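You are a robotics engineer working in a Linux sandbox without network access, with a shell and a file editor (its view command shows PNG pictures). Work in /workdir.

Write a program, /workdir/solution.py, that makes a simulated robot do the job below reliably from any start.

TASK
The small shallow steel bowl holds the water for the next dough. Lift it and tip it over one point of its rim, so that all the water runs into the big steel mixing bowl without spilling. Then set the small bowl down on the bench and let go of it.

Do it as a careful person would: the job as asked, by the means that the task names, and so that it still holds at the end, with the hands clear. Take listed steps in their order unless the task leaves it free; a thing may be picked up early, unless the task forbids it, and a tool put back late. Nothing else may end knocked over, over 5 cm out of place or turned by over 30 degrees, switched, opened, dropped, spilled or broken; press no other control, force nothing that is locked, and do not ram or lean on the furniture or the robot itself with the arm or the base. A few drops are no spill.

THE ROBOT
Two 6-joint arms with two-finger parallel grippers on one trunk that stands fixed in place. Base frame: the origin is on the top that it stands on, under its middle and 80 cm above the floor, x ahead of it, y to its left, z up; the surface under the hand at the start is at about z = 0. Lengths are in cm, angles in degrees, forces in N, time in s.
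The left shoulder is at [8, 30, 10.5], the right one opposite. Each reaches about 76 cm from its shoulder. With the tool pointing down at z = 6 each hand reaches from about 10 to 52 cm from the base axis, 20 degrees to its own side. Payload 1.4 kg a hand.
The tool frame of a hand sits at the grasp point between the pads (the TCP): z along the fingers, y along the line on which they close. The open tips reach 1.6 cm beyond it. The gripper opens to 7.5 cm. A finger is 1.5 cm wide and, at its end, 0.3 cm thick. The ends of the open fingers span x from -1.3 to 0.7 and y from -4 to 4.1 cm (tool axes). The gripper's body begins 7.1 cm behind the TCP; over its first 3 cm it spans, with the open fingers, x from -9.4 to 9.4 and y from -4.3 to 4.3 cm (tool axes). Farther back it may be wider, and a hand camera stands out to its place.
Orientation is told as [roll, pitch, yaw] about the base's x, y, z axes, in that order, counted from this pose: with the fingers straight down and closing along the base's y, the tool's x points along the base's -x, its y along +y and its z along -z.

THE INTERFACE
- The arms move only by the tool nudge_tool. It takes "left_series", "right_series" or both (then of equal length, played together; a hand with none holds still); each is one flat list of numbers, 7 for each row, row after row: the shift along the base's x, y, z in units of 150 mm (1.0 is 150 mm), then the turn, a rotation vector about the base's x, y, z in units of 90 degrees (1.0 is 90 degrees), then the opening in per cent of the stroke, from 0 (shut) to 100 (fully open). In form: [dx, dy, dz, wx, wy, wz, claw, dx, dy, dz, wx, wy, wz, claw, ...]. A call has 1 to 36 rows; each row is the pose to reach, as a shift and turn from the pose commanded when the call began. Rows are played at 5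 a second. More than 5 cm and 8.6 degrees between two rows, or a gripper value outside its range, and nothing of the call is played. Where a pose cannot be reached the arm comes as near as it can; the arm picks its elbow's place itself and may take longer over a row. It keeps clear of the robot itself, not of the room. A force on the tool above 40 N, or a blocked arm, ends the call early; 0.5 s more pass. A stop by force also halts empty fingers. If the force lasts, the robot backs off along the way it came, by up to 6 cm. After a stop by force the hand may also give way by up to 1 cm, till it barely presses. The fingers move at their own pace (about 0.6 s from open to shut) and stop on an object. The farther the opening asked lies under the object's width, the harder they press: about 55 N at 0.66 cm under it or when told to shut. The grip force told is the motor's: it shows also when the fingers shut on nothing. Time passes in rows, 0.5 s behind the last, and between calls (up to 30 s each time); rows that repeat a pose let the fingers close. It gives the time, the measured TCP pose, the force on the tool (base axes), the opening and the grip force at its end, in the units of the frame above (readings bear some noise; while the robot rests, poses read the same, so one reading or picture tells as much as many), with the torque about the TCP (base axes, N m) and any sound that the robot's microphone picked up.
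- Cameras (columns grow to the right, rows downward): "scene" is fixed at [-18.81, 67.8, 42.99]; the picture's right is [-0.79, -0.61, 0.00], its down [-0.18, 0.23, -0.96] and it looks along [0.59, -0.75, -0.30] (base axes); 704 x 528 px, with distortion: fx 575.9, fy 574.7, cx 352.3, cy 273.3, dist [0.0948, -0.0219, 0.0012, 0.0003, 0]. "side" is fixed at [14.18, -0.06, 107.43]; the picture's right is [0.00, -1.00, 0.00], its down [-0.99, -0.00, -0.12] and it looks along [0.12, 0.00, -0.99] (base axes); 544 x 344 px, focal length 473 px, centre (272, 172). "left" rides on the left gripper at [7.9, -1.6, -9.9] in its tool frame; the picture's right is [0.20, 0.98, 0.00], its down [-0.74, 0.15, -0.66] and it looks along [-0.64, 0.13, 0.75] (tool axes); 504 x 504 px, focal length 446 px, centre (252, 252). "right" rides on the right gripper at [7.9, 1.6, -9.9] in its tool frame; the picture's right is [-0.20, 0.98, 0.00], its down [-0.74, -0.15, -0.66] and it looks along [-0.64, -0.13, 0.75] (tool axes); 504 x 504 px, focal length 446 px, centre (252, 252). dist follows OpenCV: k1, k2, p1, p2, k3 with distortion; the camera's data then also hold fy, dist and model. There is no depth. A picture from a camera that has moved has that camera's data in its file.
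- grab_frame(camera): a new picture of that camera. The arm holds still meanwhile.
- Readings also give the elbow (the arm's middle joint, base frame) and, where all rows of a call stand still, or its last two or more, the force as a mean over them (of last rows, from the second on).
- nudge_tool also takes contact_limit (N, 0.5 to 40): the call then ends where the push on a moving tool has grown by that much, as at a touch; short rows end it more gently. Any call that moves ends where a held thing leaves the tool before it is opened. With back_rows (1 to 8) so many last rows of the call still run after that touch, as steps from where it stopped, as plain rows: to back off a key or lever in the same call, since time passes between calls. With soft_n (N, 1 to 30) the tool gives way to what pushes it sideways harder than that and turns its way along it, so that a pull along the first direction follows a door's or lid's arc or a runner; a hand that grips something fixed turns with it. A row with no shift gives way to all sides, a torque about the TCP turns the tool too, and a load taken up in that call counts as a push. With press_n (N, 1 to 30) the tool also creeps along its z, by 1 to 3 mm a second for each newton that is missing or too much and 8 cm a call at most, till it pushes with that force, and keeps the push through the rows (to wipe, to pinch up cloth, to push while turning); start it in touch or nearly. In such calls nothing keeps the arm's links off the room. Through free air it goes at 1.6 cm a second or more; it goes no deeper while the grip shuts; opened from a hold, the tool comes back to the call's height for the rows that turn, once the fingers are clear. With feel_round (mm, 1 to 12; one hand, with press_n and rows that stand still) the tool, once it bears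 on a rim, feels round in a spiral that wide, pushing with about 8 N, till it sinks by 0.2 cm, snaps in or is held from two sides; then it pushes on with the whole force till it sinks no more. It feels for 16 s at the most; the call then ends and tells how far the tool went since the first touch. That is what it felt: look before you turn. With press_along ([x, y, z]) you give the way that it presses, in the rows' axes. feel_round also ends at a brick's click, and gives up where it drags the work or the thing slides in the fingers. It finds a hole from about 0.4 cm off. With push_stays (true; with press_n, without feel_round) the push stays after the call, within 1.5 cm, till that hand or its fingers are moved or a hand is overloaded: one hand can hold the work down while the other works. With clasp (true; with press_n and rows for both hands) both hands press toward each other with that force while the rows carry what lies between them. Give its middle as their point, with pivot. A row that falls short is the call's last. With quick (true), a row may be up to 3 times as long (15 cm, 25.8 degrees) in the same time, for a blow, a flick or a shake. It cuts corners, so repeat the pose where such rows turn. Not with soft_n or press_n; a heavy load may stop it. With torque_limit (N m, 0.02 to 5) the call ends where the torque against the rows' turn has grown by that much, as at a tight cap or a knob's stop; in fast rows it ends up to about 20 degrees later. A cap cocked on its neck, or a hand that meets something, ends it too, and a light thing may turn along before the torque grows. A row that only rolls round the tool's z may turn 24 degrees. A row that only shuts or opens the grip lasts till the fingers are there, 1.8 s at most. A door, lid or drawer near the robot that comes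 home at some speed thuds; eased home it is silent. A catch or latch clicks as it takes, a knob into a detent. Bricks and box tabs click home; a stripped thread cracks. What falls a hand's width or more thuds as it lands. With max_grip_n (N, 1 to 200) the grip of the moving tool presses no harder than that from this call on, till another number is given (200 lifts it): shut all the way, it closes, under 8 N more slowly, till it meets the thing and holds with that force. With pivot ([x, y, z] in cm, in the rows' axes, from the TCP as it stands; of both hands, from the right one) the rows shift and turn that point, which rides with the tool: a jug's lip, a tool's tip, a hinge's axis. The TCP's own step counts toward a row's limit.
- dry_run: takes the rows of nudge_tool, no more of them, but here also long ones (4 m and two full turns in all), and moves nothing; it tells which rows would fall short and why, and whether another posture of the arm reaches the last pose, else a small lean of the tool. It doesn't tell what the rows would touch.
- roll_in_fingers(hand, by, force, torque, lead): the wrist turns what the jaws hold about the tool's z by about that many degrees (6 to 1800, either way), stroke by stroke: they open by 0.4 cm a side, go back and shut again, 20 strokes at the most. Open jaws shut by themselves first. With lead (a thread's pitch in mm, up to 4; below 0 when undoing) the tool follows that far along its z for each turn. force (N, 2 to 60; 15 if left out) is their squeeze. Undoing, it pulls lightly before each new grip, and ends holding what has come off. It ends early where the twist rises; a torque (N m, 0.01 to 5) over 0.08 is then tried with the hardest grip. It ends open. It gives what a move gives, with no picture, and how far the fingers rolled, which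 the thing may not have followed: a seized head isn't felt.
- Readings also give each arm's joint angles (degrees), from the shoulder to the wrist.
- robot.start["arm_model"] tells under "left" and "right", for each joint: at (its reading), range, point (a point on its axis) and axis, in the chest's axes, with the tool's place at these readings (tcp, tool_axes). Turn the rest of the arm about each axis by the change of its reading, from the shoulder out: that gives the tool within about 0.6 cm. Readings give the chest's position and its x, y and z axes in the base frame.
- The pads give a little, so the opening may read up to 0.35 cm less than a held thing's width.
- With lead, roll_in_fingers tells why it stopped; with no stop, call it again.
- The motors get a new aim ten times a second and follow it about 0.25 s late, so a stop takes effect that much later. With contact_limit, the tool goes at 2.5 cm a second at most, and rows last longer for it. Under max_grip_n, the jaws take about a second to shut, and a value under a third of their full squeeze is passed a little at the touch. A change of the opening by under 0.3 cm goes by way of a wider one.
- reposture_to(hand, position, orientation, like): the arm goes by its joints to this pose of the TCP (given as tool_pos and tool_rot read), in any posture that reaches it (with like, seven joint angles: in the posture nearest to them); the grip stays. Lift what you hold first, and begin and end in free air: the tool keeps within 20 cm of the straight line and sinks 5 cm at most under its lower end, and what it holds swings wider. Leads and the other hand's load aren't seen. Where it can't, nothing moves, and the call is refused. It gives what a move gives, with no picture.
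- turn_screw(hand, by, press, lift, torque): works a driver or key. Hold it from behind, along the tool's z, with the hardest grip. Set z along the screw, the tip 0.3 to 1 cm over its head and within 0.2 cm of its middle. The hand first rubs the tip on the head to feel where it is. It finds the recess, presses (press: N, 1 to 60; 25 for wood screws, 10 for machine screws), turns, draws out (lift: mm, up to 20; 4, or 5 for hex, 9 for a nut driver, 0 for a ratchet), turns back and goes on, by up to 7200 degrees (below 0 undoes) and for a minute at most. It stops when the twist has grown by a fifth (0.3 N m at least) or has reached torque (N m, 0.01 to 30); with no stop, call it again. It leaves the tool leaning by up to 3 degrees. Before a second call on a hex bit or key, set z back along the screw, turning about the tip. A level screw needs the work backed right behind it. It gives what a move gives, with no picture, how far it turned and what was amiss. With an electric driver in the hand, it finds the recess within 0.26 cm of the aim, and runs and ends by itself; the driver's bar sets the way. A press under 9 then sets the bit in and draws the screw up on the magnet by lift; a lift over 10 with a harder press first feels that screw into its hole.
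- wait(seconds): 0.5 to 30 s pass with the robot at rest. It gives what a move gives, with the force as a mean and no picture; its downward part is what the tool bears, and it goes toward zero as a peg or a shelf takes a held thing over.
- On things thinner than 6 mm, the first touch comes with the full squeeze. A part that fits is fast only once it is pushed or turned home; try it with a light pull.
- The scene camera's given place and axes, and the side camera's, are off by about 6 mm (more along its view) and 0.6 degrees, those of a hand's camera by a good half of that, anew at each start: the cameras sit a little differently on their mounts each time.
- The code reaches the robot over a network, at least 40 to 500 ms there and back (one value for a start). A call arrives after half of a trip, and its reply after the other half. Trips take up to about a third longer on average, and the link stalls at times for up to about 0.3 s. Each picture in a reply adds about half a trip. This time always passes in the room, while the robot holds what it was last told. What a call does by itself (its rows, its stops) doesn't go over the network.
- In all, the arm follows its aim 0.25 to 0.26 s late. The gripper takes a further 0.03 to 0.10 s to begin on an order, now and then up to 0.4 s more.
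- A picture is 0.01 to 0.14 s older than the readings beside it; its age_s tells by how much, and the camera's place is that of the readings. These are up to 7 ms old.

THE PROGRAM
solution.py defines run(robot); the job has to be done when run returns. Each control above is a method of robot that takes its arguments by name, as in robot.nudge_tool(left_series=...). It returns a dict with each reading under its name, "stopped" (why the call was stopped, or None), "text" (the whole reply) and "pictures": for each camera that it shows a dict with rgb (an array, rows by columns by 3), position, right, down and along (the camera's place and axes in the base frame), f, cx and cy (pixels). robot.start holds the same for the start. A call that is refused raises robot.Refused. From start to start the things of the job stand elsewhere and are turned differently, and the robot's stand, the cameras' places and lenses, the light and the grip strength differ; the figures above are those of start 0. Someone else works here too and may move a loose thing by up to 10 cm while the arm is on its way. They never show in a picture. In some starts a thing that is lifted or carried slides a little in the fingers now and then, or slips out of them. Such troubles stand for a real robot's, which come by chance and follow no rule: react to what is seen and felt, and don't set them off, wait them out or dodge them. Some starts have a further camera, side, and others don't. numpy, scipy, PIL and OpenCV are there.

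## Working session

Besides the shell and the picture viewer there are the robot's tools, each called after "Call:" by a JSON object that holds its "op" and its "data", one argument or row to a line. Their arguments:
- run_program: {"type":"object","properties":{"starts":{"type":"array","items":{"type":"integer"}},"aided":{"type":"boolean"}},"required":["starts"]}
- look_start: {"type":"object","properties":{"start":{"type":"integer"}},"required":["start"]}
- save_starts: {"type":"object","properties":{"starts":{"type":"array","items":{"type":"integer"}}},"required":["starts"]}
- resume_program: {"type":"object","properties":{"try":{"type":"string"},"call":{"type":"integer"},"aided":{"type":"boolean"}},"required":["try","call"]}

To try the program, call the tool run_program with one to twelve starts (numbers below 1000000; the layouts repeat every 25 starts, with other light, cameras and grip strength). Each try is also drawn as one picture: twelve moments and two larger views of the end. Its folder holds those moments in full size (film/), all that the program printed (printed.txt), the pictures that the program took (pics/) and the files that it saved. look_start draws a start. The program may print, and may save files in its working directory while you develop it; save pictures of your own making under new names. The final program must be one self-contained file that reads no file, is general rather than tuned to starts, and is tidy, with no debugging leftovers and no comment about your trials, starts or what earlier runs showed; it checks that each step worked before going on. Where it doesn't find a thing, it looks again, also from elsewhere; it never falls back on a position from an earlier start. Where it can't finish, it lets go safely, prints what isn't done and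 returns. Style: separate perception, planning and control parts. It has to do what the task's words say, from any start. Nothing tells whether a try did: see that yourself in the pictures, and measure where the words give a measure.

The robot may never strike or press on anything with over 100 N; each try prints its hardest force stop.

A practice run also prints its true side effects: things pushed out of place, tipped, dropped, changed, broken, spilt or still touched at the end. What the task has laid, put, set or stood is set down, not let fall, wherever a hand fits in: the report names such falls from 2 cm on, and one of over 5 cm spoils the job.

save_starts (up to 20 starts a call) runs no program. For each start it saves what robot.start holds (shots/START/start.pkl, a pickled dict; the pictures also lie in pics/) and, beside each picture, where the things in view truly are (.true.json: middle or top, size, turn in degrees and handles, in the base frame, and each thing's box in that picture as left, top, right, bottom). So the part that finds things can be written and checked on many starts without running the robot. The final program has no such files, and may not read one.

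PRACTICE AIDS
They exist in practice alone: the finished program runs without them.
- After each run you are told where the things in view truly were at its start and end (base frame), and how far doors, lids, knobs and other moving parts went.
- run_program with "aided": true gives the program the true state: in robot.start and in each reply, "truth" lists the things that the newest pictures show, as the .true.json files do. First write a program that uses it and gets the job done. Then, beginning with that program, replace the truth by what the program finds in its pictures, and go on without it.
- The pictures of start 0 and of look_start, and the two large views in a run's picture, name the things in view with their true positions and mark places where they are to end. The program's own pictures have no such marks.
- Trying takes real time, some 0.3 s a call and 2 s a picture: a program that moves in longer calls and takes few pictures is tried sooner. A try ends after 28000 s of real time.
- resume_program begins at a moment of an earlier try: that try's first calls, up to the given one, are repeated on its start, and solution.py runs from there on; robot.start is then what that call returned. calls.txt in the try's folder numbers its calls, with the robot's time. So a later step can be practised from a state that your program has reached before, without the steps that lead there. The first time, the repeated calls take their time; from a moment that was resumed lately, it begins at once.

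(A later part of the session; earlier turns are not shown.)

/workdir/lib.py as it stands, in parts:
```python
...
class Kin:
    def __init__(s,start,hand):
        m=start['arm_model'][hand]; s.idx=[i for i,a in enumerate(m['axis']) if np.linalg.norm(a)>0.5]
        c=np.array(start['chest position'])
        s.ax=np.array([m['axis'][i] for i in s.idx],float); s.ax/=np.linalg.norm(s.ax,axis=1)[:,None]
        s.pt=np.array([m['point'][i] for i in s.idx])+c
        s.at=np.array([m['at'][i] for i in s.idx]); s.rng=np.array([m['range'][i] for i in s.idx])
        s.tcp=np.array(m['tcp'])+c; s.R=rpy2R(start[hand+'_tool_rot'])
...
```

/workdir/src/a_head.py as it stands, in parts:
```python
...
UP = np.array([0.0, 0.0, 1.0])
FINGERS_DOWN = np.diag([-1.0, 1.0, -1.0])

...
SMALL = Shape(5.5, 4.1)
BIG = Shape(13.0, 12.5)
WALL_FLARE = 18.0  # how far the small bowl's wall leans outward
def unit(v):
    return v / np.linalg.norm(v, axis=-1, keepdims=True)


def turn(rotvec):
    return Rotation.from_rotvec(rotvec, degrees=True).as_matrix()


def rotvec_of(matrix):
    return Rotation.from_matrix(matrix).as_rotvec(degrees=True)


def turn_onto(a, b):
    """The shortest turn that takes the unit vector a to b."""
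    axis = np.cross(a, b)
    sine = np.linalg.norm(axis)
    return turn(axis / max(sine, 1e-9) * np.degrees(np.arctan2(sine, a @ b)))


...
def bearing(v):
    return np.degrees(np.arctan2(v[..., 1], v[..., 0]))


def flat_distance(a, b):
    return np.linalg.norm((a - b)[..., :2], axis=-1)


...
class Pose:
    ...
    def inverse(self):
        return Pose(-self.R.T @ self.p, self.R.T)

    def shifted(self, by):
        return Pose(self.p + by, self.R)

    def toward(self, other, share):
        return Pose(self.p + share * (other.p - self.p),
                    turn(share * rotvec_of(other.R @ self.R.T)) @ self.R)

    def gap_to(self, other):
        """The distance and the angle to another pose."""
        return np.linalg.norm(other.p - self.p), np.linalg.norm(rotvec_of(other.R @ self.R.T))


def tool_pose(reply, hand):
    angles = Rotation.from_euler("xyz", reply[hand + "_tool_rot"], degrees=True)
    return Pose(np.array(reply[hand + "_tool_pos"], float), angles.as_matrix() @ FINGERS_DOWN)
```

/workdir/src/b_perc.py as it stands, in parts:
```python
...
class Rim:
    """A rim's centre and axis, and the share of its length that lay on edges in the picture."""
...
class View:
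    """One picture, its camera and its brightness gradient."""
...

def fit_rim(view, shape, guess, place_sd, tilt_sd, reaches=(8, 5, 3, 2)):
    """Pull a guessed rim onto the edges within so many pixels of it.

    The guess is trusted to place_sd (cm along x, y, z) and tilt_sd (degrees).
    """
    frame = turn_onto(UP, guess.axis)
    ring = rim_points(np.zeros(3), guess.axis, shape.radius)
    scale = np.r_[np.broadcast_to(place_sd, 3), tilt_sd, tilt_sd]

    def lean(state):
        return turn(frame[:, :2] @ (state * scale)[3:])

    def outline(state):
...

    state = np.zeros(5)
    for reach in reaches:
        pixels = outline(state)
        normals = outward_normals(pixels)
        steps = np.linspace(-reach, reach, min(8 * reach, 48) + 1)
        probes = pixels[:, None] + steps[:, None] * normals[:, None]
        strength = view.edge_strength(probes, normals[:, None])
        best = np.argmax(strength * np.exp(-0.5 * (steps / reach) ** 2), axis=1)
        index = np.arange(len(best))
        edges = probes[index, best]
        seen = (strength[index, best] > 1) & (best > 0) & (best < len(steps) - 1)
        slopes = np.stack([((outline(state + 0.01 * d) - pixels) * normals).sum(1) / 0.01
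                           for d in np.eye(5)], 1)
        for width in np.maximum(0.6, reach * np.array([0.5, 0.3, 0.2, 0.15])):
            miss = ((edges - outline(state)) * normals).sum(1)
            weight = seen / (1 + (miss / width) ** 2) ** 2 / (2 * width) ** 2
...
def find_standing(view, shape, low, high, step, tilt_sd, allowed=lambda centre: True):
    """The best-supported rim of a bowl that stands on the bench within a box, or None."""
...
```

```bash
cd /workdir/src; cat > c_plan.py <<'E'
# ------------------------------------------------------------------------------------------------
# Planning: poses are built round the small bowl and rated by joint range and clearance
# ------------------------------------------------------------------------------------------------

GRIP_DEPTH = 0.25  # of the TCP under the rim
HOVER = 3.5  # of the hand over its gripping place, before and after gripping
CARRY_HEIGHT = BIG.height + SMALL.height + 2.5  # of the small bowl's rim
POUR_HEIGHT = BIG.height + 2.0  # of the lip, once the bowl is steep
FULL_TILT = 100.0

# Balls that cover the hand (x, y, z in the tool frame, and radius): the camera, its stalk, the
# fingertips, the fingers' roots and the motors.
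HAND_BALLS = np.array([
    (8.7, -1.6, -10.7, 2.0), (4.0, -0.8, -11.5, 1.0), (0.0, 0.0, -1.0, 2.0),
    (0.0, 4.0, -7.5, 1.5), (0.0, -4.0, -7.5, 1.5), (-8.0, 3.5, -7.5, 1.5), (-8.0, -3.5, -7.5, 1.5),
    (-4.4, 0.0, -11.0, 4.0), (-4.4, 0.0, -17.0, 3.5), (-9.0, 0.0, -20.0, 4.0)])
LINK_RADIUS = 4.0
MAST = (np.zeros(3), np.array([-5.0, 0.0, 40.0]))
DEGREES_PER_CM = 6.0  # a cm of clearance counts as much as this much spare joint range
AMPLE_ROOM = 22.0


class Kinematics:
    """One arm's joints, from the model that the robot gives. Works on many poses at once."""

    def __init__(self, start, hand):
        model = start["arm_model"][hand]
        used = np.linalg.norm(model["axis"], axis=1) > 0.5
        chest = Pose(np.array(start["chest position"]), np.array(start["chest axes"]).T)
        self.axes = unit(np.array(model["axis"])[used]) @ chest.R.T
        self.points = np.array(model["point"])[used] @ chest.R.T + chest.p
        self.rest = np.array(model["at"])[used]
        self.low, self.high = np.array(model["range"])[used].T
        self.tool = tool_pose(start, hand)
        self.base = self.points[0] * FLAT

    def forward(self, joints):
        """The tool's positions and axes, and each joint's point and axis."""
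        R, p = np.tile(np.eye(3), (len(joints), 1, 1)), np.zeros((len(joints), 3))
        points, axes = [], []
        for axis, point, angle in zip(self.axes, self.points, (joints - self.rest).T):
            points.append(R @ point + p)
            axes.append(R @ axis)
            R = R @ turn(np.outer(angle, axis))
            p = points[-1] - R @ point
        return R @ self.tool.p + p, R @ self.tool.R, np.stack(points, 1), np.stack(axes, 1)

    def solve(self, poses):
        """Joint angles for the poses, and the range left to the nearest stop (< 0: no reach)."""
        goal_p, goal_R = np.array([x.p for x in poses]), np.array([x.R for x in poses])
        swing = bearing(goal_p - self.base) - bearing(self.tool.p - self.base)
        joints = np.tile(self.rest, (len(poses), 1))
        joints[:, 0] += swing * self.axes[0, 2]
        joints[:, 1:4] = 0.0, 110.0, 30.0
        for _ in range(25):
            p, R, points, axes = self.forward(joints)
            twist = np.radians(rotvec_of(goal_R @ R.transpose(0, 2, 1)))
            miss = np.hstack([goal_p - p, 20 * twist])
            slopes = np.concatenate([np.cross(axes, p[:, None] - points), 20 * axes], axis=2)
            step = np.degrees(np.linalg.solve(slopes @ slopes.transpose(0, 2, 1) + np.eye(6),
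                                              slopes @ miss[..., None])[..., 0])
            step /= np.maximum(1, np.abs(step).max(axis=1, keepdims=True) / 25)
            joints = np.clip(joints + step, self.low, self.high)
        spare = np.minimum(joints - self.low, self.high - joints).min(axis=1)
        miss = np.linalg.norm(miss, axis=1)
        return joints, np.where(miss < 0.1, spare, -5 - miss)


def segment_distance(points, a, b):
    share = np.clip(((points - a) * (b - a)).sum(-1) / ((b - a) ** 2).sum(-1), 0, 1)
    return np.linalg.norm(points - a - share[..., None] * (b - a), axis=-1)


def big_bowl_distance(points, big):
    outside = flat_distance(points, big) - BIG.radius
    return np.hypot(np.maximum(outside, 0), np.maximum(points[..., 2] - BIG.height, 0))


def level_frame(centre, heading):
    """The frame of a level small bowl: at its rim's centre, with x toward the fingers."""
    return Pose(np.asarray(centre, float), turn(heading * UP))


@dataclass(frozen=True)
class Grip:
    """A pinch on the small bowl's wall, the wrist leaning along the rim toward its camera."""
    side: int  # 1 with the bowl on the hand's right, -1 on its left
    lean: float
    heading: float = 0.0

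    def hold(self):
        """The tool in the bowl's frame."""
        flare = turn([0, WALL_FLARE, 0])
        axes = flare @ turn(-90 * self.side * UP) @ FINGERS_DOWN @ turn([0, -self.lean, 0])
        return Pose(np.array([SMALL.radius - 0.1, 0, 0]) - GRIP_DEPTH * flare[:, 2], axes)

    def lookout(self, centre):
        """A tool pose on the way to the grip, from which the hand's camera sees the whole bowl."""
        upright = replace(self, lean=15.0).hold().shifted([-2.0, self.side, 7.0])
        return level_frame(centre, self.heading) @ upright


@dataclass(frozen=True)
class Pour:
    """Tipping about one point of the rim, the lip, while the bowl swivels to spare the wrist."""
    spot: np.ndarray
    heading: float
    swivel: float
    lip_side: float  # how far round the rim the lip lies from the point opposite the fingers

    def bowl(self, tilt):
        lip = self.spot + UP * np.interp(tilt, [0, 70], [CARRY_HEIGHT, POUR_HEIGHT])
        heading = self.heading + self.lip_side + self.swivel * tilt / FULL_TILT
        tipped = Pose(lip, turn(heading * UP) @ turn([0, -tilt, 0]))
        return tipped @ Pose(np.array([SMALL.radius, 0, 0]), turn(-self.lip_side * UP))


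class Planner:
    """Each choice comes as a list of (rating, choice), the best first; none rated below 0."""

    def __init__(self, kinematics):
        self.arm = kinematics

    def room(self, routes, big):
        """For each list of tool poses, its least spare joint range or clearance, in degrees."""
        joints, spare = self.arm.solve([pose for route in routes for pose in route])
        p, R, points, _ = self.arm.forward(joints)
        hand = p[:, None] + HAND_BALLS[:, :3] @ R.transpose(0, 2, 1)
        shoulder, elbow, wrist = (points[:, i:i + 1] for i in (1, 2, 3))
        own = np.minimum(segment_distance(hand, shoulder, elbow) + 1.0,
                         segment_distance(hand, self.arm.base, shoulder))
        own = (own - HAND_BALLS[:, 3] - LINK_RADIUS).min(axis=1)
        balls = np.hstack([hand, elbow + np.linspace(0, 1, 5)[:, None] * (wrist - elbow)])
        others = np.minimum.reduce([big_bowl_distance(balls, big), balls[..., 2] + 2.0,
                                    segment_distance(balls, *MAST) - LINK_RADIUS])
        others = (others - np.r_[HAND_BALLS[:, 3], [LINK_RADIUS] * 5]).min(axis=1)
        room = np.minimum(spare, DEGREES_PER_CM * np.minimum(own, others))
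        return room.reshape(len(routes), -1).min(axis=1)

    @staticmethod
    def ranked(choices, room, costs):
        ratings = np.minimum(room, AMPLE_ROOM) - costs
        return [(ratings[i], choices[i]) for i in np.argsort(-ratings) if room[i] > 1.0]

    def swing(self, start, goal):
        """A path between two poses that bends round the arm's base, as a function of its share."""
        base = self.arm.base
        angle = (bearing(goal.p - base) - bearing(start.p - base) + 180) % 360 - 180

        def about_base(degrees):
            R = turn(degrees * UP)
            return Pose(base - R @ base, R)

        unswung = about_base(-angle) @ goal
        return lambda share: about_base(share * angle) @ start.toward(unswung, share)

    def samples(self, start, goal, count=5):
        path = self.swing(start, goal)
        return [path(share) for share in np.linspace(0, 1, count + 1)[1:]]

    def grips(self, small, big):
        """Ways to take the small bowl that also allow the pour.

        Other things stand at the bench's margins, so the wrist had better stay between the arm's
        base and the two bowls.
        """
        outward = np.cross(UP, unit((small - self.arm.base) * FLAT))
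        outward *= -np.sign(outward @ (big - small))
        found = []
        for side in (1, -1):
            for lean, lean_cost in ((35.0, 0.0), (25.0, 4.0), (45.0, 6.0)):
                pours = self.pours(big, Grip(side, lean).hold())
                if not pours:
                    continue
                headings = bearing(self.arm.base - small) - side * np.arange(0, 160, 7.5)
                grips = [Grip(side, lean, heading) for heading in headings]
                grasps = [level_frame(small, grip.heading) @ grip.hold() for grip in grips]
                room = self.room([[x, x.shifted(2 * HOVER * UP)] for x in grasps], big)
                lookouts = self.room([[grip.lookout(small)] for grip in grips], big)
                room = np.minimum(room, 3 * lookouts)
                wrists = np.array([x.p + x.R @ HAND_BALLS[-2, :3] for x in grasps])
                stray = np.maximum((wrists - small) @ outward - 8.0, 0)
                costs = lean_cost + 1.2 * stray + 0.5 * (AMPLE_ROOM - pours[0][0])
                found += self.ranked(grips, room, costs)
        return sorted(found, key=lambda item: -item[0])

    def pours(self, big, hold):
        """Ways to pour, with the lip a little past the middle: water also drips from the foot."""
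        side = np.sign(hold.R[0, 1])
        away = unit((big - self.arm.base) * FLAT)
        pours, costs = [], []
        for short in (0.0, 2.0, 4.0):
            for heading in bearing(away) + side * np.arange(75, 181, 15):
                for swivel in -side * np.array([30.0, 60.0, 90.0]):
                    for lip_side in -side * np.array([0.0, 20.0]):
                        outflow = -turn((heading + lip_side + swivel / 3) * UP)[:, 0]
                        spot = big * FLAT + 1.5 * outflow - short * away
                        pours.append(Pour(spot, heading, swivel, lip_side))
                        costs.append(2.5 * short + abs(swivel) / 60)
        tilts = (0, 20, 45, 72, FULL_TILT)
        room = self.room([[pour.bowl(tilt) @ hold for tilt in tilts] for pour in pours], big)
        return self.ranked(pours, room, np.array(costs))

    def stopovers(self, low, high, hold, big):
        """Places for the held bowl at carrying height, between its poses low and high."""
        base, side = self.arm.base, np.sign(hold.R[0, 1])
        stops, routes, costs = [], [], []
        for reach in (22.0, 26.0, 30.0, 34.0):
            for shift in (-15.0, 0.0, 15.0):
                away = bearing(low.p - base) + shift
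                centre = base + reach * turn(away * UP)[:, 0] + CARRY_HEIGHT * UP
                for heading in (90.0, 110.0, 130.0, 150.0):
                    stop = level_frame(centre, away + side * heading)
                    stops.append(stop)
                    routes.append(self.samples(low, stop) + self.samples(stop, high))
                    costs.append(0.5 * flat_distance(centre, low.p))
        room = self.room([[bowl @ hold for bowl in route] for route in routes], big)
        centres = np.array([[bowl.p for bowl in route[:5]] for route in routes])
        gaps = big_bowl_distance(centres - 2.0 * UP, big).min(axis=1) - SMALL.radius
        return self.ranked(stops, np.minimum(room, DEGREES_PER_CM * gaps), np.array(costs))


E
sed -i 's/^FINGERS_DOWN = /FLAT = np.array([1.0, 1.0, 0.0])\nFINGERS_DOWN = /' a_head.py
cd ..; cat > t6.py <<'E'
import pickle,os,glob,json,time,sys
exec(open('src/a_head.py').read()+open('src/b_perc.py').read()+open('src/c_plan.py').read())
def clutter(P,poses,th):
    j,_=P.arm.solve(poses); p,R,_,_=P.arm.forward(j); H=(p[:,None]+HAND_BALLS[:,:3]@R.transpose(0,2,1)); r=HAND_BALLS[:,3]
    o=np.array(th['sunflower oil bottle']['centre']); b=o+[-18,27,-1.7]; t=o+[-40,20,-13.7]
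    d1=segment_distance(H,o*[1,1,0],o*[1,1,0]+24*UP)-4-r
    d2=np.linalg.norm(np.maximum(np.abs(H-b)-[13.7,10.9,12],0),axis=-1)-r
    d3=np.linalg.norm(H-t-[0,0,2],axis=-1)-3.7-r
    return np.round([d1.min(),d2.min(),d3.min()],1)
mode=sys.argv[1]; rng=np.random.default_rng(int(sys.argv[2]))
for s in range(25):
    if s==16: continue
    d=pickle.load(open(f'shots/{s}/start.pkl','rb')); th={}
    for f in glob.glob(f'shots/{s}/pics/*.true.json'):
        for t in json.load(open(f))['things']: th[t['name']]=t
    big=np.r_[th['steel mixing bowl']['centre'][:2],12.5]; sm=np.r_[th['small steel bowl']['centre'][:2],4.1]
    sh=10*turn(rng.uniform(0,360)*UP)[:,0]
    if mode=='s': sm=sm+sh
    if mode=='b': big=big+sh
    P=Planner(Kinematics(d,'left')); t0=time.time()
    out='%2d r %2.0f R %2.0f gap %2.0f '%(s,flat_distance(sm,P.arm.base),flat_distance(big,P.arm.base),flat_distance(sm,big))
    gs=P.grips(sm,big)
    if not gs: print(out,'NO GRIP'); continue
    ra,g=gs[0]; H=g.hold(); rb,b=P.pours(big,H)[0]; low=level_frame(sm+HOVER*UP,g.heading); st=P.stopovers(low,b.bowl(0),H,big); t1=time.time()
    if not st: print(out,'NO STOP',g); continue
    rs,stop=st[0]; gp=level_frame(sm,g.heading)@H
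    p1=P.samples(tool_pose(d,'left'),g.lookout(sm),8); p2=[x@H for x in P.samples(low,stop)+P.samples(stop,b.bowl(0))]
    print(out,'grip %3.0f s%2d l%.0f h%4.0f'%(ra,g.side,g.lean,(g.heading-bearing(P.arm.base-sm))),'| pour %3.0f off %.1f h%4.0f sw%4.0f lip%4.0f'%(rb,flat_distance(b.spot,big),b.heading-bearing(big-P.arm.base),b.swivel,b.lip_side),'| stop %3.0f d %2.0f appr %3.0f'%(rs,flat_distance(stop.p,sm),P.room([p1],big)[0]),clutter(P,p1,th),clutter(P,[gp]+p2,th),'%.1fs'%(t1-t0))
E
export OMP_NUM_THREADS=1; (python3 t6.py n 0 > v/o1; python3 t6.py b 0 >> v/o1) & python3 t6.py s 0 > v/o2; wait; cat v/o1 v/o2
```

```text
 0 r 20 R 48 gap 33  grip  22 s-1 l35 h 112 | pour  22 off 1.5 h-105 sw  30 lip   0 | stop  21 d  2 appr   9 [ 8.2 18.1 29.6] [30.  27.3 31.1] 1.8s
 1 r 32 R 33 gap 36  grip  22 s-1 l35 h   8 | pour  21 off 1.5 h -90 sw  30 lip   0 | stop  21 d  2 appr  13 [11.7 15.6 22.7] [18.5 14.7 17.1] 1.7s
 2 r 18 R 52 gap 35  grip  22 s-1 l35 h 112 | pour  22 off 1.5 h-105 sw  30 lip  20 | stop  20 d  4 appr   9 [ 7.9 14.5 26.7] [36.2 26.9 28.9] 1.8s
 3 r 25 R 43 gap 36  grip  22 s 1 l35 h -15 | pour  22 off 1.5 h  90 sw -30 lip -20 | stop  21 d  1 appr  11 [ 8.4 12.4 20. ] [17.4 13.5 17.8] 2.0s
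 4 r 29 R 52 gap 41  grip  22 s 1 l35 h -22 | pour  22 off 1.5 h 120 sw -30 lip -20 | stop  22 d  1 appr  14 [ 6.8  9.9 20.1] [16.8 10.7 16.1] 1.9s
 5 r 29 R 42 gap 35  grip  22 s 1 l35 h -22 | pour  22 off 1.5 h  90 sw -30 lip -20 | stop  22 d  1 appr  11 [ 8.8 17.  24.4] [18.  17.7 21.9] 1.7s
 6 r 23 R 39 gap 28  grip  21 s-1 l35 h  15 | pour  22 off 1.5 h-105 sw  30 lip  20 | stop  21 d  1 appr  14 [ 8.2 15.6 20.5] [30.1 14.7 14.4] 1.5s
 7 r 16 R 42 gap 32  grip  22 s-1 l35 h 105 | pour  22 off 1.5 h -90 sw  30 lip   0 | stop  19 d  6 appr  12 [ 8.7 18.2 29.2] [31.2 28.9 29.3] 1.5s
 8 r 26 R 42 gap 26  grip  22 s 1 l35 h -15 | pour  22 off 1.5 h  90 sw -30 lip  -0 | stop  22 d  0 appr  11 [ 8.2 14.7 22.1] [15.7 15.3 19.7] 1.5s
 9 r 18 R 41 gap 35  grip  22 s-1 l35 h 112 | pour  22 off 1.5 h -90 sw  30 lip   0 | stop  20 d  4 appr  11 [11.9 23.3 29.4] [26.  26.7 29.4] 1.5s
10 r 16 R 37 gap 38  grip  21 s-1 l35 h 105 | pour  22 off 1.5 h-105 sw  30 lip  20 | stop  18 d  6 appr  10 [12.2 24.3 29.6] [26.1 27.6 29.8] 1.5s
11 r 20 R 49 gap 41  grip  22 s-1 l35 h 112 | pour  22 off 1.5 h-105 sw  30 lip   0 | stop  21 d  2 appr   9 [ 7.9 16.6 24.3] [23.8 20.8 24.6] 1.7s
12 r 32 R 36 gap 41  grip  22 s 1 l35 h  -8 | pour  21 off 1.5 h  90 sw -60 lip  -0 | stop  21 d  2 appr  11 [10.8 19.5 27. ] [11.5 13.3 26. ] 1.5s
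13 r 31 R 42 gap 35  grip  22 s 1 l35 h -22 | pour  22 off 1.5 h  90 sw -30 lip -20 | stop  22 d  1 appr  11 [ 7.5 10.6 20.4] [14.4 11.4 17. ] 1.6s
14 r 25 R 47 gap 33  grip  22 s 1 l35 h -15 | pour  22 off 1.5 h  90 sw -30 lip -20 | stop  21 d  1 appr  11 [ 3.4 16.3 24.8] [14.8 17.1 21.8] 1.5s
15 r 27 R 49 gap 31  grip  22 s-1 l35 h  22 | pour  22 off 1.5 h-105 sw  30 lip   0 | stop  21 d  1 appr  15 [ 8.  18.1 24.5] [29.4 18.5 19.2] 1.9s
17 r 29 R 40 gap 29  grip  22 s 1 l35 h -22 | pour  22 off 1.5 h  90 sw -30 lip -20 | stop  22 d  1 appr  12 [11.5 22.9 29.5] [20.8 23.6 27.3] 1.6s
18 r 16 R 40 gap 31  grip  22 s-1 l35 h 105 | pour  22 off 1.5 h -90 sw  30 lip   0 | stop  19 d  6 appr  10 [13.9 28.  37.2] [35.4 37.7 38.3] 1.5s
19 r 21 R 36 gap 42  grip  22 s-1 l35 h  90 | pour  22 off 1.5 h -90 sw  30 lip   0 | stop  21 d  1 appr  14 [20.9  4.  12. ] [23.4 21.1 23.8] 1.5s
20 r 21 R 41 gap 26  grip  17 s 1 l35 h-105 | pour  22 off 1.5 h  90 sw -30 lip -20 | stop  21 d  1 appr  13 [ 9.2 21.1 25.7] [19.  16.6 20.2] 1.5s
21 r 18 R 43 gap 37  grip  22 s-1 l35 h 112 | pour  22 off 1.5 h -90 sw  30 lip  20 | stop  20 d  4 appr   9 [ 7.5 12.2 22.1] [26.1 18.6 22.4] 1.5s
22 r 29 R 39 gap 36  grip  22 s-1 l35 h  22 | pour  22 off 1.5 h -90 sw  30 lip   0 | stop  22 d  1 appr  13 [11.8 18.7 23.3] [24.7 18.5 18.3] 1.6s
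23 r 32 R 38 gap 44  grip  22 s-1 l35 h   8 | pour  22 off 1.5 h -90 sw  30 lip   0 | stop  21 d  2 appr  11 [11.2 12.  19.1] [14.9 11.5 12.9] 1.7s
24 r 22 R 43 gap 28  grip  19 s 1 l35 h -15 | pour  22 off 1.5 h  90 sw -30 lip  -0 | stop  22 d  0 appr  13 [ 3.7 16.  23.2] [12.  13.2 20.4] 1.8s
 0 r 20 R 51 gap 39  grip  22 s-1 l35 h 112 | pour  22 off 1.5 h-105 sw  30 lip  20 | stop  21 d  2 appr   9 [ 8.2 18.1 29.6] [30.  27.3 31.1] 1.5s
 1 r 32 R 24 gap 28  grip  22 s 1 l35 h -68 | pour  21 off 1.5 h 105 sw -60 lip  -0 | stop  21 d  2 appr  11 [10.2 15.2 26. ] [13.2 14.  21.7] 1.5s
 2 r 18 R 55 gap 37  grip  22 s-1 l35 h 112 | pour  22 off 1.5 h-120 sw  30 lip  20 | stop  20 d  4 appr   9 [ 7.9 14.5 26.7] [34.5 26.9 28.9] 1.6s
 3 r 25 R 48 gap 36  grip  22 s 1 l35 h -15 | pour  22 off 1.5 h 105 sw -30 lip  -0 | stop  21 d  1 appr  11 [ 8.4 12.4 20. ] [15.1 13.5 17.8] 1.4s
 4 r 29 R 62 gap 50  grip  16 s 1 l45 h -22 | pour  22 off 1.5 h 120 sw -30 lip -20 | stop  22 d  1 appr  14 [ 6.8  9.9 20.1] [16.5 12.2 17.1] 1.3s
 5 r 29 R 51 gap 39  grip  22 s 1 l35 h -22 | pour  22 off 1.5 h 105 sw -30 lip -20 | stop  22 d  1 appr  11 [ 8.8 17.  24.4] [16.7 17.7 21.9] 1.4s
 6 r 23 R 43 gap 36  grip  20 s 1 l35 h -15 | pour  21 off 1.5 h  90 sw -60 lip -20 | stop  21 d  1 appr  14 [ 8.5 16.8 24.2] [23.2 16.3 21.7] 1.5s
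 7 r 16 R 50 gap 42  grip  22 s-1 l35 h 105 | pour  22 off 1.5 h-105 sw  30 lip  20 | stop  19 d  6 appr  12 [ 8.7 18.2 29.2] [31.2 28.9 29.3] 1.5s
 8 r 26 R 38 gap 30  grip  22 s-1 l35 h  15 | pour  22 off 1.5 h -90 sw  30 lip   0 | stop  22 d  0 appr  11 [ 7.7 12.6 18.6] [26.3 11.8 12.1] 1.4s
 9 r 18 R 50 gap 43  grip  22 s-1 l35 h 112 | pour  22 off 1.5 h-105 sw  30 lip  20 | stop  20 d  4 appr  11 [11.9 23.3 29.4] [25.6 26.7 29.4] 1.4s
10 r 16 R 47 gap 47  grip  21 s-1 l35 h 105 | pour  22 off 1.5 h -90 sw  30 lip  20 | stop  18 d  6 appr  10 [12.2 24.3 29.6] [25.8 27.6 29.8] 1.4s
11 r 20 R 55 gap 44  grip  22 s-1 l35 h 112 | pour  22 off 1.5 h-120 sw  30 lip  20 | stop  21 d  2 appr   9 [ 7.9 16.6 24.3] [23.5 20.8 24.6] 1.4s
12 r 32 R 46 gap 46  grip  22 s 1 l35 h  -8 | pour  22 off 1.5 h  90 sw -30 lip -20 | stop  21 d  2 appr  11 [10.8 19.5 27. ] [ 9.7 13.3 26. ] 1.5s
13 r 31 R 47 gap 33  grip  22 s 1 l35 h -22 | pour  22 off 1.5 h  90 sw -30 lip -20 | stop  22 d  1 appr  11 [ 7.5 10.6 20.4] [10.1 11.4 17. ] 1.6s
14 r 25 R 55 gap 43  grip  22 s 1 l35 h -15 | pour  22 off 1.5 h 120 sw -30 lip -20 | stop  21 d  1 appr  11 [ 3.4 16.3 24.8] [17.1 17.1 21.8] 1.4s
15 r 27 R 44 gap 22  grip  22 s 1 l35 h -22 | pour  22 off 1.5 h  90 sw -30 lip -20 | stop  21 d  1 appr  15 [ 8.  17.5 28.2] [21.5 21.2 24.7] 1.4s
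17 r 29 R 50 gap 36  grip  22 s 1 l35 h -22 | pour  22 off 1.5 h 105 sw -30 lip -20 | stop  22 d  1 appr  12 [11.5 22.9 29.5] [20.2 23.6 27.3] 1.4s
18 r 16 R 39 gap 35  grip  19 s-1 l35 h 105 | pour  16 off 1.5 h-165 sw  90 lip  20 | stop  19 d  6 appr  10 [13.9 28.  37.2] [35.4 37.7 38.3] 1.4s
19 r 21 R 27 gap 32  grip  22 s-1 l35 h  90 | pour  21 off 1.5 h-105 sw  60 lip   0 | stop  21 d  1 appr  14 [20.9  4.  12. ] [23.4 21.1 23.8] 1.5s
20 r 21 R 32 gap 20  grip  17 s 1 l35 h-105 | pour  21 off 1.5 h 105 sw -60 lip  -0 | stop  15 d  6 appr  13 [ 9.2 21.1 25.7] [20.5 14.4 20.2] 1.5s
21 r 18 R 46 gap 37  grip  22 s-1 l35 h 112 | pour  22 off 1.5 h -90 sw  30 lip   0 | stop  20 d  4 appr   9 [ 7.5 12.2 22.1] [26.1 18.6 22.4] 1.5s
22 r 29 R 39 gap 28  grip  22 s 1 l35 h -22 | pour  22 off 1.5 h  90 sw -30 lip  -0 | stop  22 d  1 appr  13 [10.9 18.  24.7] [16.6 19.  22.9] 1.4s
23 r 32 R 44 gap 53  grip  22 s-1 l35 h   8 | pour  22 off 1.5 h-120 sw  30 lip  20 | stop  21 d  2 appr  11 [11.2 12.  19.1] [14.9 11.5 12.9] 1.6s
24 r 22 R 46 gap 35  grip  22 s-1 l35 h  90 | pour  22 off 1.5 h -90 sw  30 lip   0 | stop  21 d  0 appr  11 [ 3.3 17.8 31.3] [25.1 27.5 29.7] 1.4s
 0 r 19 R 48 gap 29  grip  22 s-1 l35 h 112 | pour  22 off 1.5 h-105 sw  30 lip   0 | stop  20 d  3 appr   9 [ 9.3 20.2 31.1] [40.9 32.  33.6] 1.7s
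 1 r 34 R 33 gap 45  grip  22 s-1 l35 h   8 | pour  21 off 1.5 h -90 sw  30 lip   0 | stop  22 d  0 appr  13 [10.5  9.4 16.9] [17.7  9.2 10.1] 1.7s
 2 r 26 R 52 gap 36  grip  22 s 1 l35 h -15 | pour  22 off 1.5 h 105 sw -30 lip -20 | stop  22 d  0 appr  11 [ 7.9 11.7 21.1] [18.5 13.8 17.9] 1.7s
 3 r 35 R 43 gap 39  grip  22 s 1 l35 h  -8 | pour  22 off 1.5 h  90 sw -30 lip -20 | stop  22 d  1 appr  10 [ 7.3 12.1 23. ] [ 8.1  7.5 20.6] 1.8s
 4 r 36 R 52 gap 33  grip  22 s 1 l35 h  -8 | pour  22 off 1.5 h 120 sw -30 lip -20 | stop  21 d  2 appr  14 [ 6.2 12.  26.4] [10.4 16.3 25.2] 1.7s
 5 r 38 R 42 gap 32  grip  22 s 1 l35 h -22 | pour  22 off 1.5 h  90 sw -30 lip -20 | stop  20 d  4 appr  10 [ 8.  20.2 31.8] [10.8 18.3 28.6] 1.8s
 6 r 20 R 39 gap 21  grip  17 s 1 l35 h-105 | pour  21 off 1.5 h  90 sw -60 lip  -0 | stop  16 d  6 appr  12 [ 8.2 18.1 26.2] [21.6 19.7 20.7] 1.5s
 7 r 21 R 42 gap 22  grip  17 s 1 l35 h-105 | pour  22 off 1.5 h  90 sw -30 lip -20 | stop  19 d  1 appr  12 [ 8.1 18.1 26.5] [24.  21.8 21. ] 1.5s
 8 r 17 R 42 gap 27  grip  20 s-1 l35 h  98 | pour  22 off 1.5 h -90 sw  30 lip   0 | stop  18 d  5 appr  10 [ 8.8 18.5 29.7] [33.3 30.3 30. ] 1.5s
 9 r 27 R 41 gap 29  grip  22 s 1 l35 h -15 | pour  22 off 1.5 h  90 sw -30 lip  -0 | stop  22 d  1 appr  13 [11.5 20.8 26.9] [18.8 21.7 25.8] 1.5s
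10 r 20 R 37 gap 29  grip  17 s-1 l35 h 105 | pour  22 off 1.5 h-105 sw  30 lip  20 | stop  21 d  2 appr   9 [13.4 27.7 37.2] [34.2 35.4 38.6] 1.8s
11 r 30 R 49 gap 39  grip  22 s 1 l35 h -22 | pour  22 off 1.5 h 105 sw -30 lip  -0 | stop  22 d  0 appr  11 [ 7.7 10.2 19.5] [13.7 11.1 16.2] 1.6s
12 r 38 R 36 gap 37  grip  22 s 1 l35 h  -8 | pour  21 off 1.5 h  90 sw -60 lip  -0 | stop  20 d  4 appr  10 [10.8 24.  34.4] [12.  20.6 32.1] 1.6s
13 r 41 R 42 gap 40  grip  22 s 1 l35 h  -8 | pour  22 off 1.5 h  90 sw -30 lip -20 | stop  19 d  7 appr  10 [ 5.5 10.4 24.7] [ 7.3  5.2 21.8] 1.5s
14 r 28 R 47 gap 23  grip  22 s 1 l35 h -22 | pour  22 off 1.5 h  90 sw -30 lip -20 | stop  21 d  2 appr  11 [ 3.4 18.2 32.8] [20.5 23.7 28.7] 1.5s
15 r 29 R 49 gap 41  grip  22 s-1 l35 h  22 | pour  22 off 1.5 h-105 sw  30 lip   0 | stop  21 d  1 appr  15 [ 7.2 13.6 19.8] [23.4 12.9 13.7] 1.5s
17 r 37 R 40 gap 24  grip  22 s 1 l35 h -45 | pour  22 off 1.5 h  90 sw -30 lip -20 | stop  20 d  3 appr  10 [11.2 26.5 36.7] [14.7 26.6 34.7] 1.5s
18 r  9 R 40 gap 31  grip   2 s-1 l35 h 112 | pour  22 off 1.5 h -90 sw  30 lip   0 | stop   7 d 17 appr   3 [16.8 30.7 39. ] [40.1 39.7 40.4] 1.5s
19 r 26 R 36 gap 51  grip  22 s-1 l35 h  15 | pour  22 off 1.5 h -90 sw  30 lip   0 | stop  22 d  0 appr  14 [28.3  4.4 11.5] [23.8 15.  13.1] 1.6s
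20 r 11 R 41 gap 34  grip   8 s-1 l35 h 105 | pour  22 off 1.5 h -90 sw  30 lip   0 | stop  13 d 15 appr   7 [11.2 23.1 31.5] [28.3 31.8 32.1] 1.5s
21 r 28 R 43 gap 41  grip  22 s-1 l35 h  22 | pour  22 off 1.5 h -90 sw  30 lip  20 | stop  21 d  2 appr  11 [ 7.   6.9 14.4] [21.5  6.9  6.4] 1.6s
22 r 38 R 39 gap 44  grip  22 s-1 l35 h   8 | pour  22 off 1.5 h -90 sw  30 lip   0 | stop  20 d  4 appr  12 [10.5  9.7 19.2] [14.5  9.  12.9] 1.5s
23 r 26 R 38 gap 34  grip  22 s-1 l35 h  15 | pour  22 off 1.5 h -90 sw  30 lip   0 | stop  22 d  0 appr  11 [12.6 19.8 24.2] [27.8 19.2 19. ] 1.5s
24 r 21 R 43 gap 23  grip  22 s-1 l35 h  98 | pour  22 off 1.5 h -90 sw  30 lip   0 | stop  20 d  1 appr  11 [ 4.7 19.7 33.5] [35.  28.8 32.1] 1.7s
```

```bash
cd /workdir/src; python3 - <<'E'
s=open('c_plan.py').read()
s=s.replace("ratings = np.minimum(room, AMPLE_ROOM) - costs","ratings = np.minimum(room, AMPLE_ROOM + 0.2 * (room - AMPLE_ROOM)) - costs")
s=s.replace('''"""Each choice comes as a list of (rating, choice), the best first; none rated below 0."""''','''"""Each choice comes as a list of (rating, choice) within reach, the best first."""''')
open('c_plan.py','w').write(s)
s=open('b_perc.py').read()
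s=s.replace("def fit_rim(view, shape, guess, place_sd, tilt_sd, reaches=(8, 5, 3, 2)):","def fit_rim(view, shape, guess, place_sd, tilt_sd, reaches, backlit=False):")
s=s.replace("""and tilt_sd (degrees).
""","""and tilt_sd (degrees). A rim is brighter
    than what lies outside it, unless it is backlit by a wall.
""")
s=s.replace("""        best = np.argmax(strength""","""        if backlit:
            strength = np.maximum(strength, -0.6 * strength)
        best = np.argmax(strength""")
s+='''def find_held(view, tool, last):
    """The held small bowl's rim, given its last known one; it may have slid about the fingers."""
    best = None
    for slide in ((0, 0, 0), (0, 7, 0), (0, -7, 0), (7, 0, 0), (-7, 0, 0), (0, 15, 0), (0, -15, 0)):
        R = turn(tool.R @ slide)
        guess = Rim(tool.p + R @ (last.centre - tool.p), R @ last.axis)
        rim = fit_rim(view, SMALL, guess, 0.6, 5.0, (24, 14, 7, 3, 2), backlit=True)
        if best is None or rim.support > best.support + 0.04:
            best = rim
    return best


BENCH = (np.array([5.0, -45.0]), np.array([60.0, 62.0]))  # where the bowls are looked for


class Eyes:
    """Takes pictures and finds the bowls in them. What is not seen well enough comes as None."""

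    def __init__(self, robot):
        self.robot = robot
        self.fixed = [name for name in ("side", "scene") if name in robot.start["pictures"]]

    def view(self, camera):
        return View(self.robot.grab_frame(camera=camera)["pictures"][camera])

    def survey(self, shape, sure, allowed):
        """A standing bowl in the fixed cameras; the second is asked if the first is not sure."""
        best = None
        for camera in self.fixed:
            rim = find_standing(self.view(camera), shape, *BENCH, 0.8, 0.7, allowed)
            if rim and (best is None or rim.support > best.support):
                best = rim
            if best and best.support >= sure:
                break
        return best

    def big_bowl(self):
        rim = self.survey(BIG, 0.6, lambda centre: True)
        return rim if rim and rim.support >= 0.4 else None

    def small_bowl(self, big):
        rim = self.survey(SMALL, 0.75, lambda centre: flat_distance(centre, big) > BIG.radius + 2)
        return rim if rim and rim.support >= 0.55 else None

    def small_bowl_near(self, place, span):
        """The standing small bowl in the left hand's camera, within span of a place."""
        rim = find_standing(self.view("left"), SMALL, place - span, place + span, 0.5, 3.0)
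        return rim if rim and rim.support >= 0.38 else None

    def held_bowl(self, tool, last):
        rim = find_held(self.view("left"), tool, last)
        return rim if rim.support >= 0.3 else None


'''
open('b_perc.py','w').write(s)
E
cat > d_ctrl.py <<'E'
# ------------------------------------------------------------------------------------------------
# Control: smooth moves from rest to rest
# ------------------------------------------------------------------------------------------------

ROWS_PER_SECOND = 5
MOST_ROWS = 36
ROW_SHIFT, ROW_TURN = 4.5, 8.0  # the most that one row may move
NARROW = 40.0  # opening, per cent, with which one finger fits into the small bowl
EMPTY_GAP = 0.12  # shut fingers that read less hold nothing


class Trouble(Exception):
    """A step did not work."""


class Hand:
    def __init__(self, robot, name):
        self.robot, self.name = robot, name
        self.reading = robot.start
        self.opening = 100.0

    @property
    def pose(self):
        return tool_pose(self.reading, self.name)

    @property
    def pinching(self):
        return self.opening == 0 and self.reading[self.name + "_finger_gap"] > EMPTY_GAP

    def rows(self, poses):
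        """Rows from the measured pose on, so that the joints' sag does not add up."""
        now = self.pose
        rows = [[*(x.p - now.p) / 15, *rotvec_of(x.R @ now.R.T) / 90, self.opening] for x in poses]
        return {self.name + "_series": np.ravel(rows).tolist()}

    def play(self, poses, **limits):
        self.reading = self.robot.nudge_tool(**self.rows(poses), **limits)
        if self.reading["stopped"]:
            raise Trouble(f"the {self.name} arm was stopped ({self.reading['stopped']})")

    def follow(self, path, speed, turn_rate, **limits):
        """Run along path(0..1) at these mean rates (cm/s, degrees/s), easing in and out."""
        probes = [path(share) for share in np.linspace(0, 1, 21)]
        length, angle = np.sum([a.gap_to(b) for a, b in zip(probes, probes[1:])], axis=0)
        fewest = 1.3 * np.pi / 2 * max(length / ROW_SHIFT, angle / ROW_TURN)
        if fewest > MOST_ROWS:
            self.follow(lambda share: path(share / 2), speed, turn_rate, **limits)
            self.follow(lambda share: path(0.5 + share / 2), speed, turn_rate, **limits)
            return
        wanted = ROWS_PER_SECOND * max(length / speed, angle / turn_rate)
        count = int(np.clip(np.ceil(max(wanted, fewest)), 3, MOST_ROWS))
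        shares = (1 - np.cos(np.linspace(0, np.pi, count + 1)[1:])) / 2
        offset = probes[0].inverse() @ self.pose
        self.play([(path(s) @ offset).toward(path(s), s) for s in shares], **limits)
        distance, angle = self.pose.gap_to(probes[-1])
        if distance > 2.0 or angle > 6.0:
            raise Trouble(f"the {self.name} arm fell short by {distance:.1f} cm, {angle:.0f} deg")

    def move_to(self, goal, speed=10.0, turn_rate=25.0, **limits):
        start = self.pose
        self.follow(lambda share: start.toward(goal, share), speed, turn_rate, **limits)

    def set_opening(self, opening, rows=3):
        self.opening = opening
        self.play([self.pose] * rows)


E
cat > e_job.py <<'E'
# ------------------------------------------------------------------------------------------------
# The job
# ------------------------------------------------------------------------------------------------

class Job:
    def __init__(self, robot):
        self.robot = robot
        self.eyes = Eyes(robot)
        self.hand = Hand(robot, "left")
        self.planner = Planner(Kinematics(robot.start, "left"))
        self.big = None

    def swing_to(self, goal, speed=10.0, turn_rate=25.0):
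        self.hand.follow(self.planner.swing(self.hand.pose, goal), speed, turn_rate)

    def park_right_hand(self):
        hand = Hand(self.robot, "right")
        base = Kinematics(self.robot.start, "right").base
        hand.opening = NARROW
        tilted = turn([0, -25, 0]) @ FINGERS_DOWN
        swing = turn(bearing(hand.pose.p - base) * UP)
        hand.move_to(Pose(hand.pose.p * FLAT + 19.0 * UP - 2.0 * swing[:, 0], swing @ tilted))
        swing = turn(-10.0 * UP)
        hand.move_to(Pose(base + swing @ [28.0, 0.0, 21.0], swing @ tilted))

    def look_in_hand(self):
        tool = self.hand.pose
        if not self.hand.pinching:
            raise Trouble("the bowl is not in the fingers")
        bowl = tool @ self.hold.inverse()
        rim = self.eyes.held_bowl(tool, Rim(bowl.p, bowl.R @ self.true_up))
        if rim is None:
            print("held bowl not seen")
            return
        R = turn_onto(bowl.R @ self.true_up, rim.axis) @ bowl.R
        R = turn_onto(R[:, 0], unit((tool.p - rim.centre) - ((tool.p - rim.centre) @ R[:, 2]) * R[:, 2])) @ R
        new = Pose(rim.centre, R).inverse() @ tool
        print("  in hand", new.p.round(2), rotvec_of(new.R @ self.grip.hold().R.T).round(1), round(rim.support, 2))
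        self.hold = new

    def pick_up(self):
        hand, eyes = self.hand, self.eyes
        self.big = eyes.big_bowl().centre * FLAT
        small = eyes.small_bowl(self.big).centre * FLAT + SMALL.height * UP
        print("big", self.big.round(1), "small", small.round(1))
        hand.opening = NARROW
        for _ in range(6):
            grip = self.planner.grips(small, self.big)[0][1]
            print(grip)
            self.swing_to(grip.lookout(small))
            rim = eyes.small_bowl_near(small, 14.0)
            print(" look", rim)
            if rim is None or flat_distance(rim.centre, small) > 3.0:
                self.big = eyes.big_bowl().centre * FLAT
                small = (rim or eyes.small_bowl(self.big)).centre * FLAT + SMALL.height * UP
                continue
            def grasp(rim):
                return Pose(rim.centre, turn_onto(UP, rim.axis) @ turn(grip.heading * UP)) @ grip.hold()
            hand.move_to(grasp(rim).shifted(HOVER * UP))
            rim = eyes.small_bowl_near(rim.centre, 2.5)
            print(" hover", rim)
            if rim is None:
                hand.move_to(grip.lookout(small))
                continue
            hand.move_to(grasp(rim), speed=2.5)
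            rim = eyes.small_bowl_near(rim.centre, 1.5)
            print(" down", rim)
            if rim is None:
                hand.move_to(grip.lookout(small))
                continue
            print("  off", (grasp(rim).p - hand.pose.p).round(2), rotvec_of(grasp(rim).R @ hand.pose.R.T).round(1))
            if hand.pose.gap_to(grasp(rim))[0] > 0.25:
                hand.move_to(grasp(rim), speed=1.0)
                print("  off", (grasp(rim).p - hand.pose.p).round(2), rotvec_of(grasp(rim).R @ hand.pose.R.T).round(1))
            self.grip, self.home = grip, level_frame(rim.centre, grip.heading)
            self.true_up = self.home.R.T @ rim.axis
            self.hold = self.home.inverse() @ hand.pose
            hand.set_opening(15.0, 1)
            hand.set_opening(0.0)
            hand.move_to(hand.pose.shifted(HOVER * UP), speed=3.0)
            self.look_in_hand()
            return

    def carry(self, bowl, speed=8.0):
        start = self.hand.pose @ self.hold.inverse()
        path = self.planner.swing(start, bowl)
        self.hand.follow(lambda share: path(share) @ self.hold, speed, 22.0)

    def pour(self):
        hand = self.hand
        pour = self.planner.pours(self.big, self.hold)[0][1]
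        self.low = self.home.shifted(HOVER * UP)
        self.stop = self.planner.stopovers(self.low, pour.bowl(0), self.hold, self.big)[0][1]
        self.carry(self.stop, 6.0)
        self.look_in_hand()
        for _ in range(3):
            self.carry(pour.bowl(0))
            self.look_in_hand()
            rim = self.eyes.big_bowl()
            print("big", rim)
            if rim is None or flat_distance(rim.centre, self.big) < 2.5:
                break
            self.big = rim.centre * FLAT
            pour = self.planner.pours(self.big, self.hold)[0][1]
        print(pour)
        r = self.robot.dry_run(**hand.rows([pour.bowl(t) @ self.hold for t in np.linspace(0, 100, 20)]))
        print(r)
        hand.follow(lambda s: pour.bowl(s * FULL_TILT) @ self.hold, 5.0, 14.0)
        hand.reading = self.robot.wait(seconds=2.0)
        self.look_in_hand()
        hand.follow(lambda s: pour.bowl((1 - s) * FULL_TILT) @ self.hold, 10.0, 25.0)

    def set_down(self):
        hand = self.hand
        self.carry(self.stop, 12.0)
        self.carry(self.low)
        self.look_in_hand()
        hand.move_to(self.home @ self.hold, speed=2.0)
        hand.set_opening(NARROW)
        hand.move_to(hand.pose.shifted(HOVER * UP), speed=3.0)
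        hand.move_to(self.grip.lookout(self.home.p))
        print("end", self.eyes.small_bowl_near(self.home.p, 3.0))
        self.eyes.view("side")


def run(robot):
    job = Job(robot)
    try:
        job.park_right_hand()
        job.pick_up()
        job.pour()
        job.set_down()
    except Trouble as trouble:
        print("Not done:", trouble)
        print(job.hand.reading["text"])
        for c in ("left", "side", "scene"):
            job.eyes.view(c)
E
cat > z_dev.py <<'E'


import pickle, traceback
np.set_printoptions(precision=2, suppress=True, linewidth=200)
class _Spy:
    def __init__(s, r):
        s.r = r; s.start = r.start; s.Refused = r.Refused; s.log = []; s.last = r.start
        if NO_SIDE: s.start = dict(r.start, pictures={k: v for k, v in r.start['pictures'].items() if k != 'side'})
    def __getattr__(s, name):
        def call(**kw):
            o = getattr(s.r, name)(**kw)
            if 'left_tool_pos' in o: s.last = o
            s.log.append((name, kw, o, s.last))
            if name == 'grab_frame':
                t = [(t['name'][:5], t['centre'], t['tilt']) for t in o.get('truth', []) if 'bowl' in t['name']]
                print('      [%d pic %s]' % (len(s.log), kw['camera']), t or '')
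            elif 'left_tool_pos' in o:
                extra = [l for l in o['text'].split('\n') if not l.startswith(('left_', 'right_', 'chest', 'time', 'left joints', 'right joints'))]
                print('      [%d t%.0f]' % (len(s.log), o['time']), o['left_tool_pos'], 'gap', o['left_finger_gap'], 'F', o['left_ft_force'], o['stopped'] or '', extra or '')
            return o
        return call
_run = run
def run(robot):
    spy = _Spy(robot)
    try: _run(spy)
    except Exception: print(traceback.format_exc())
    pickle.dump(spy.log, open('log.pkl', 'wb'))
NO_SIDE = False
E
cd ..; cat > mk.sh <<'E'
#!/bin/bash
cd /workdir; cat src/a_head.py src/b_perc.py src/c_plan.py src/d_ctrl.py src/e_job.py > solution.py
if [ "$1" = dev ]; then cat src/z_dev.py >> solution.py; fi
if [ "$2" = noside ]; then echo "NO_SIDE = True" >> solution.py; fi
python3 -c "import ast;ast.parse(open('solution.py').read())"
E
chmod +x mk.sh; ./mk.sh dev
```

```text
(no output)
```

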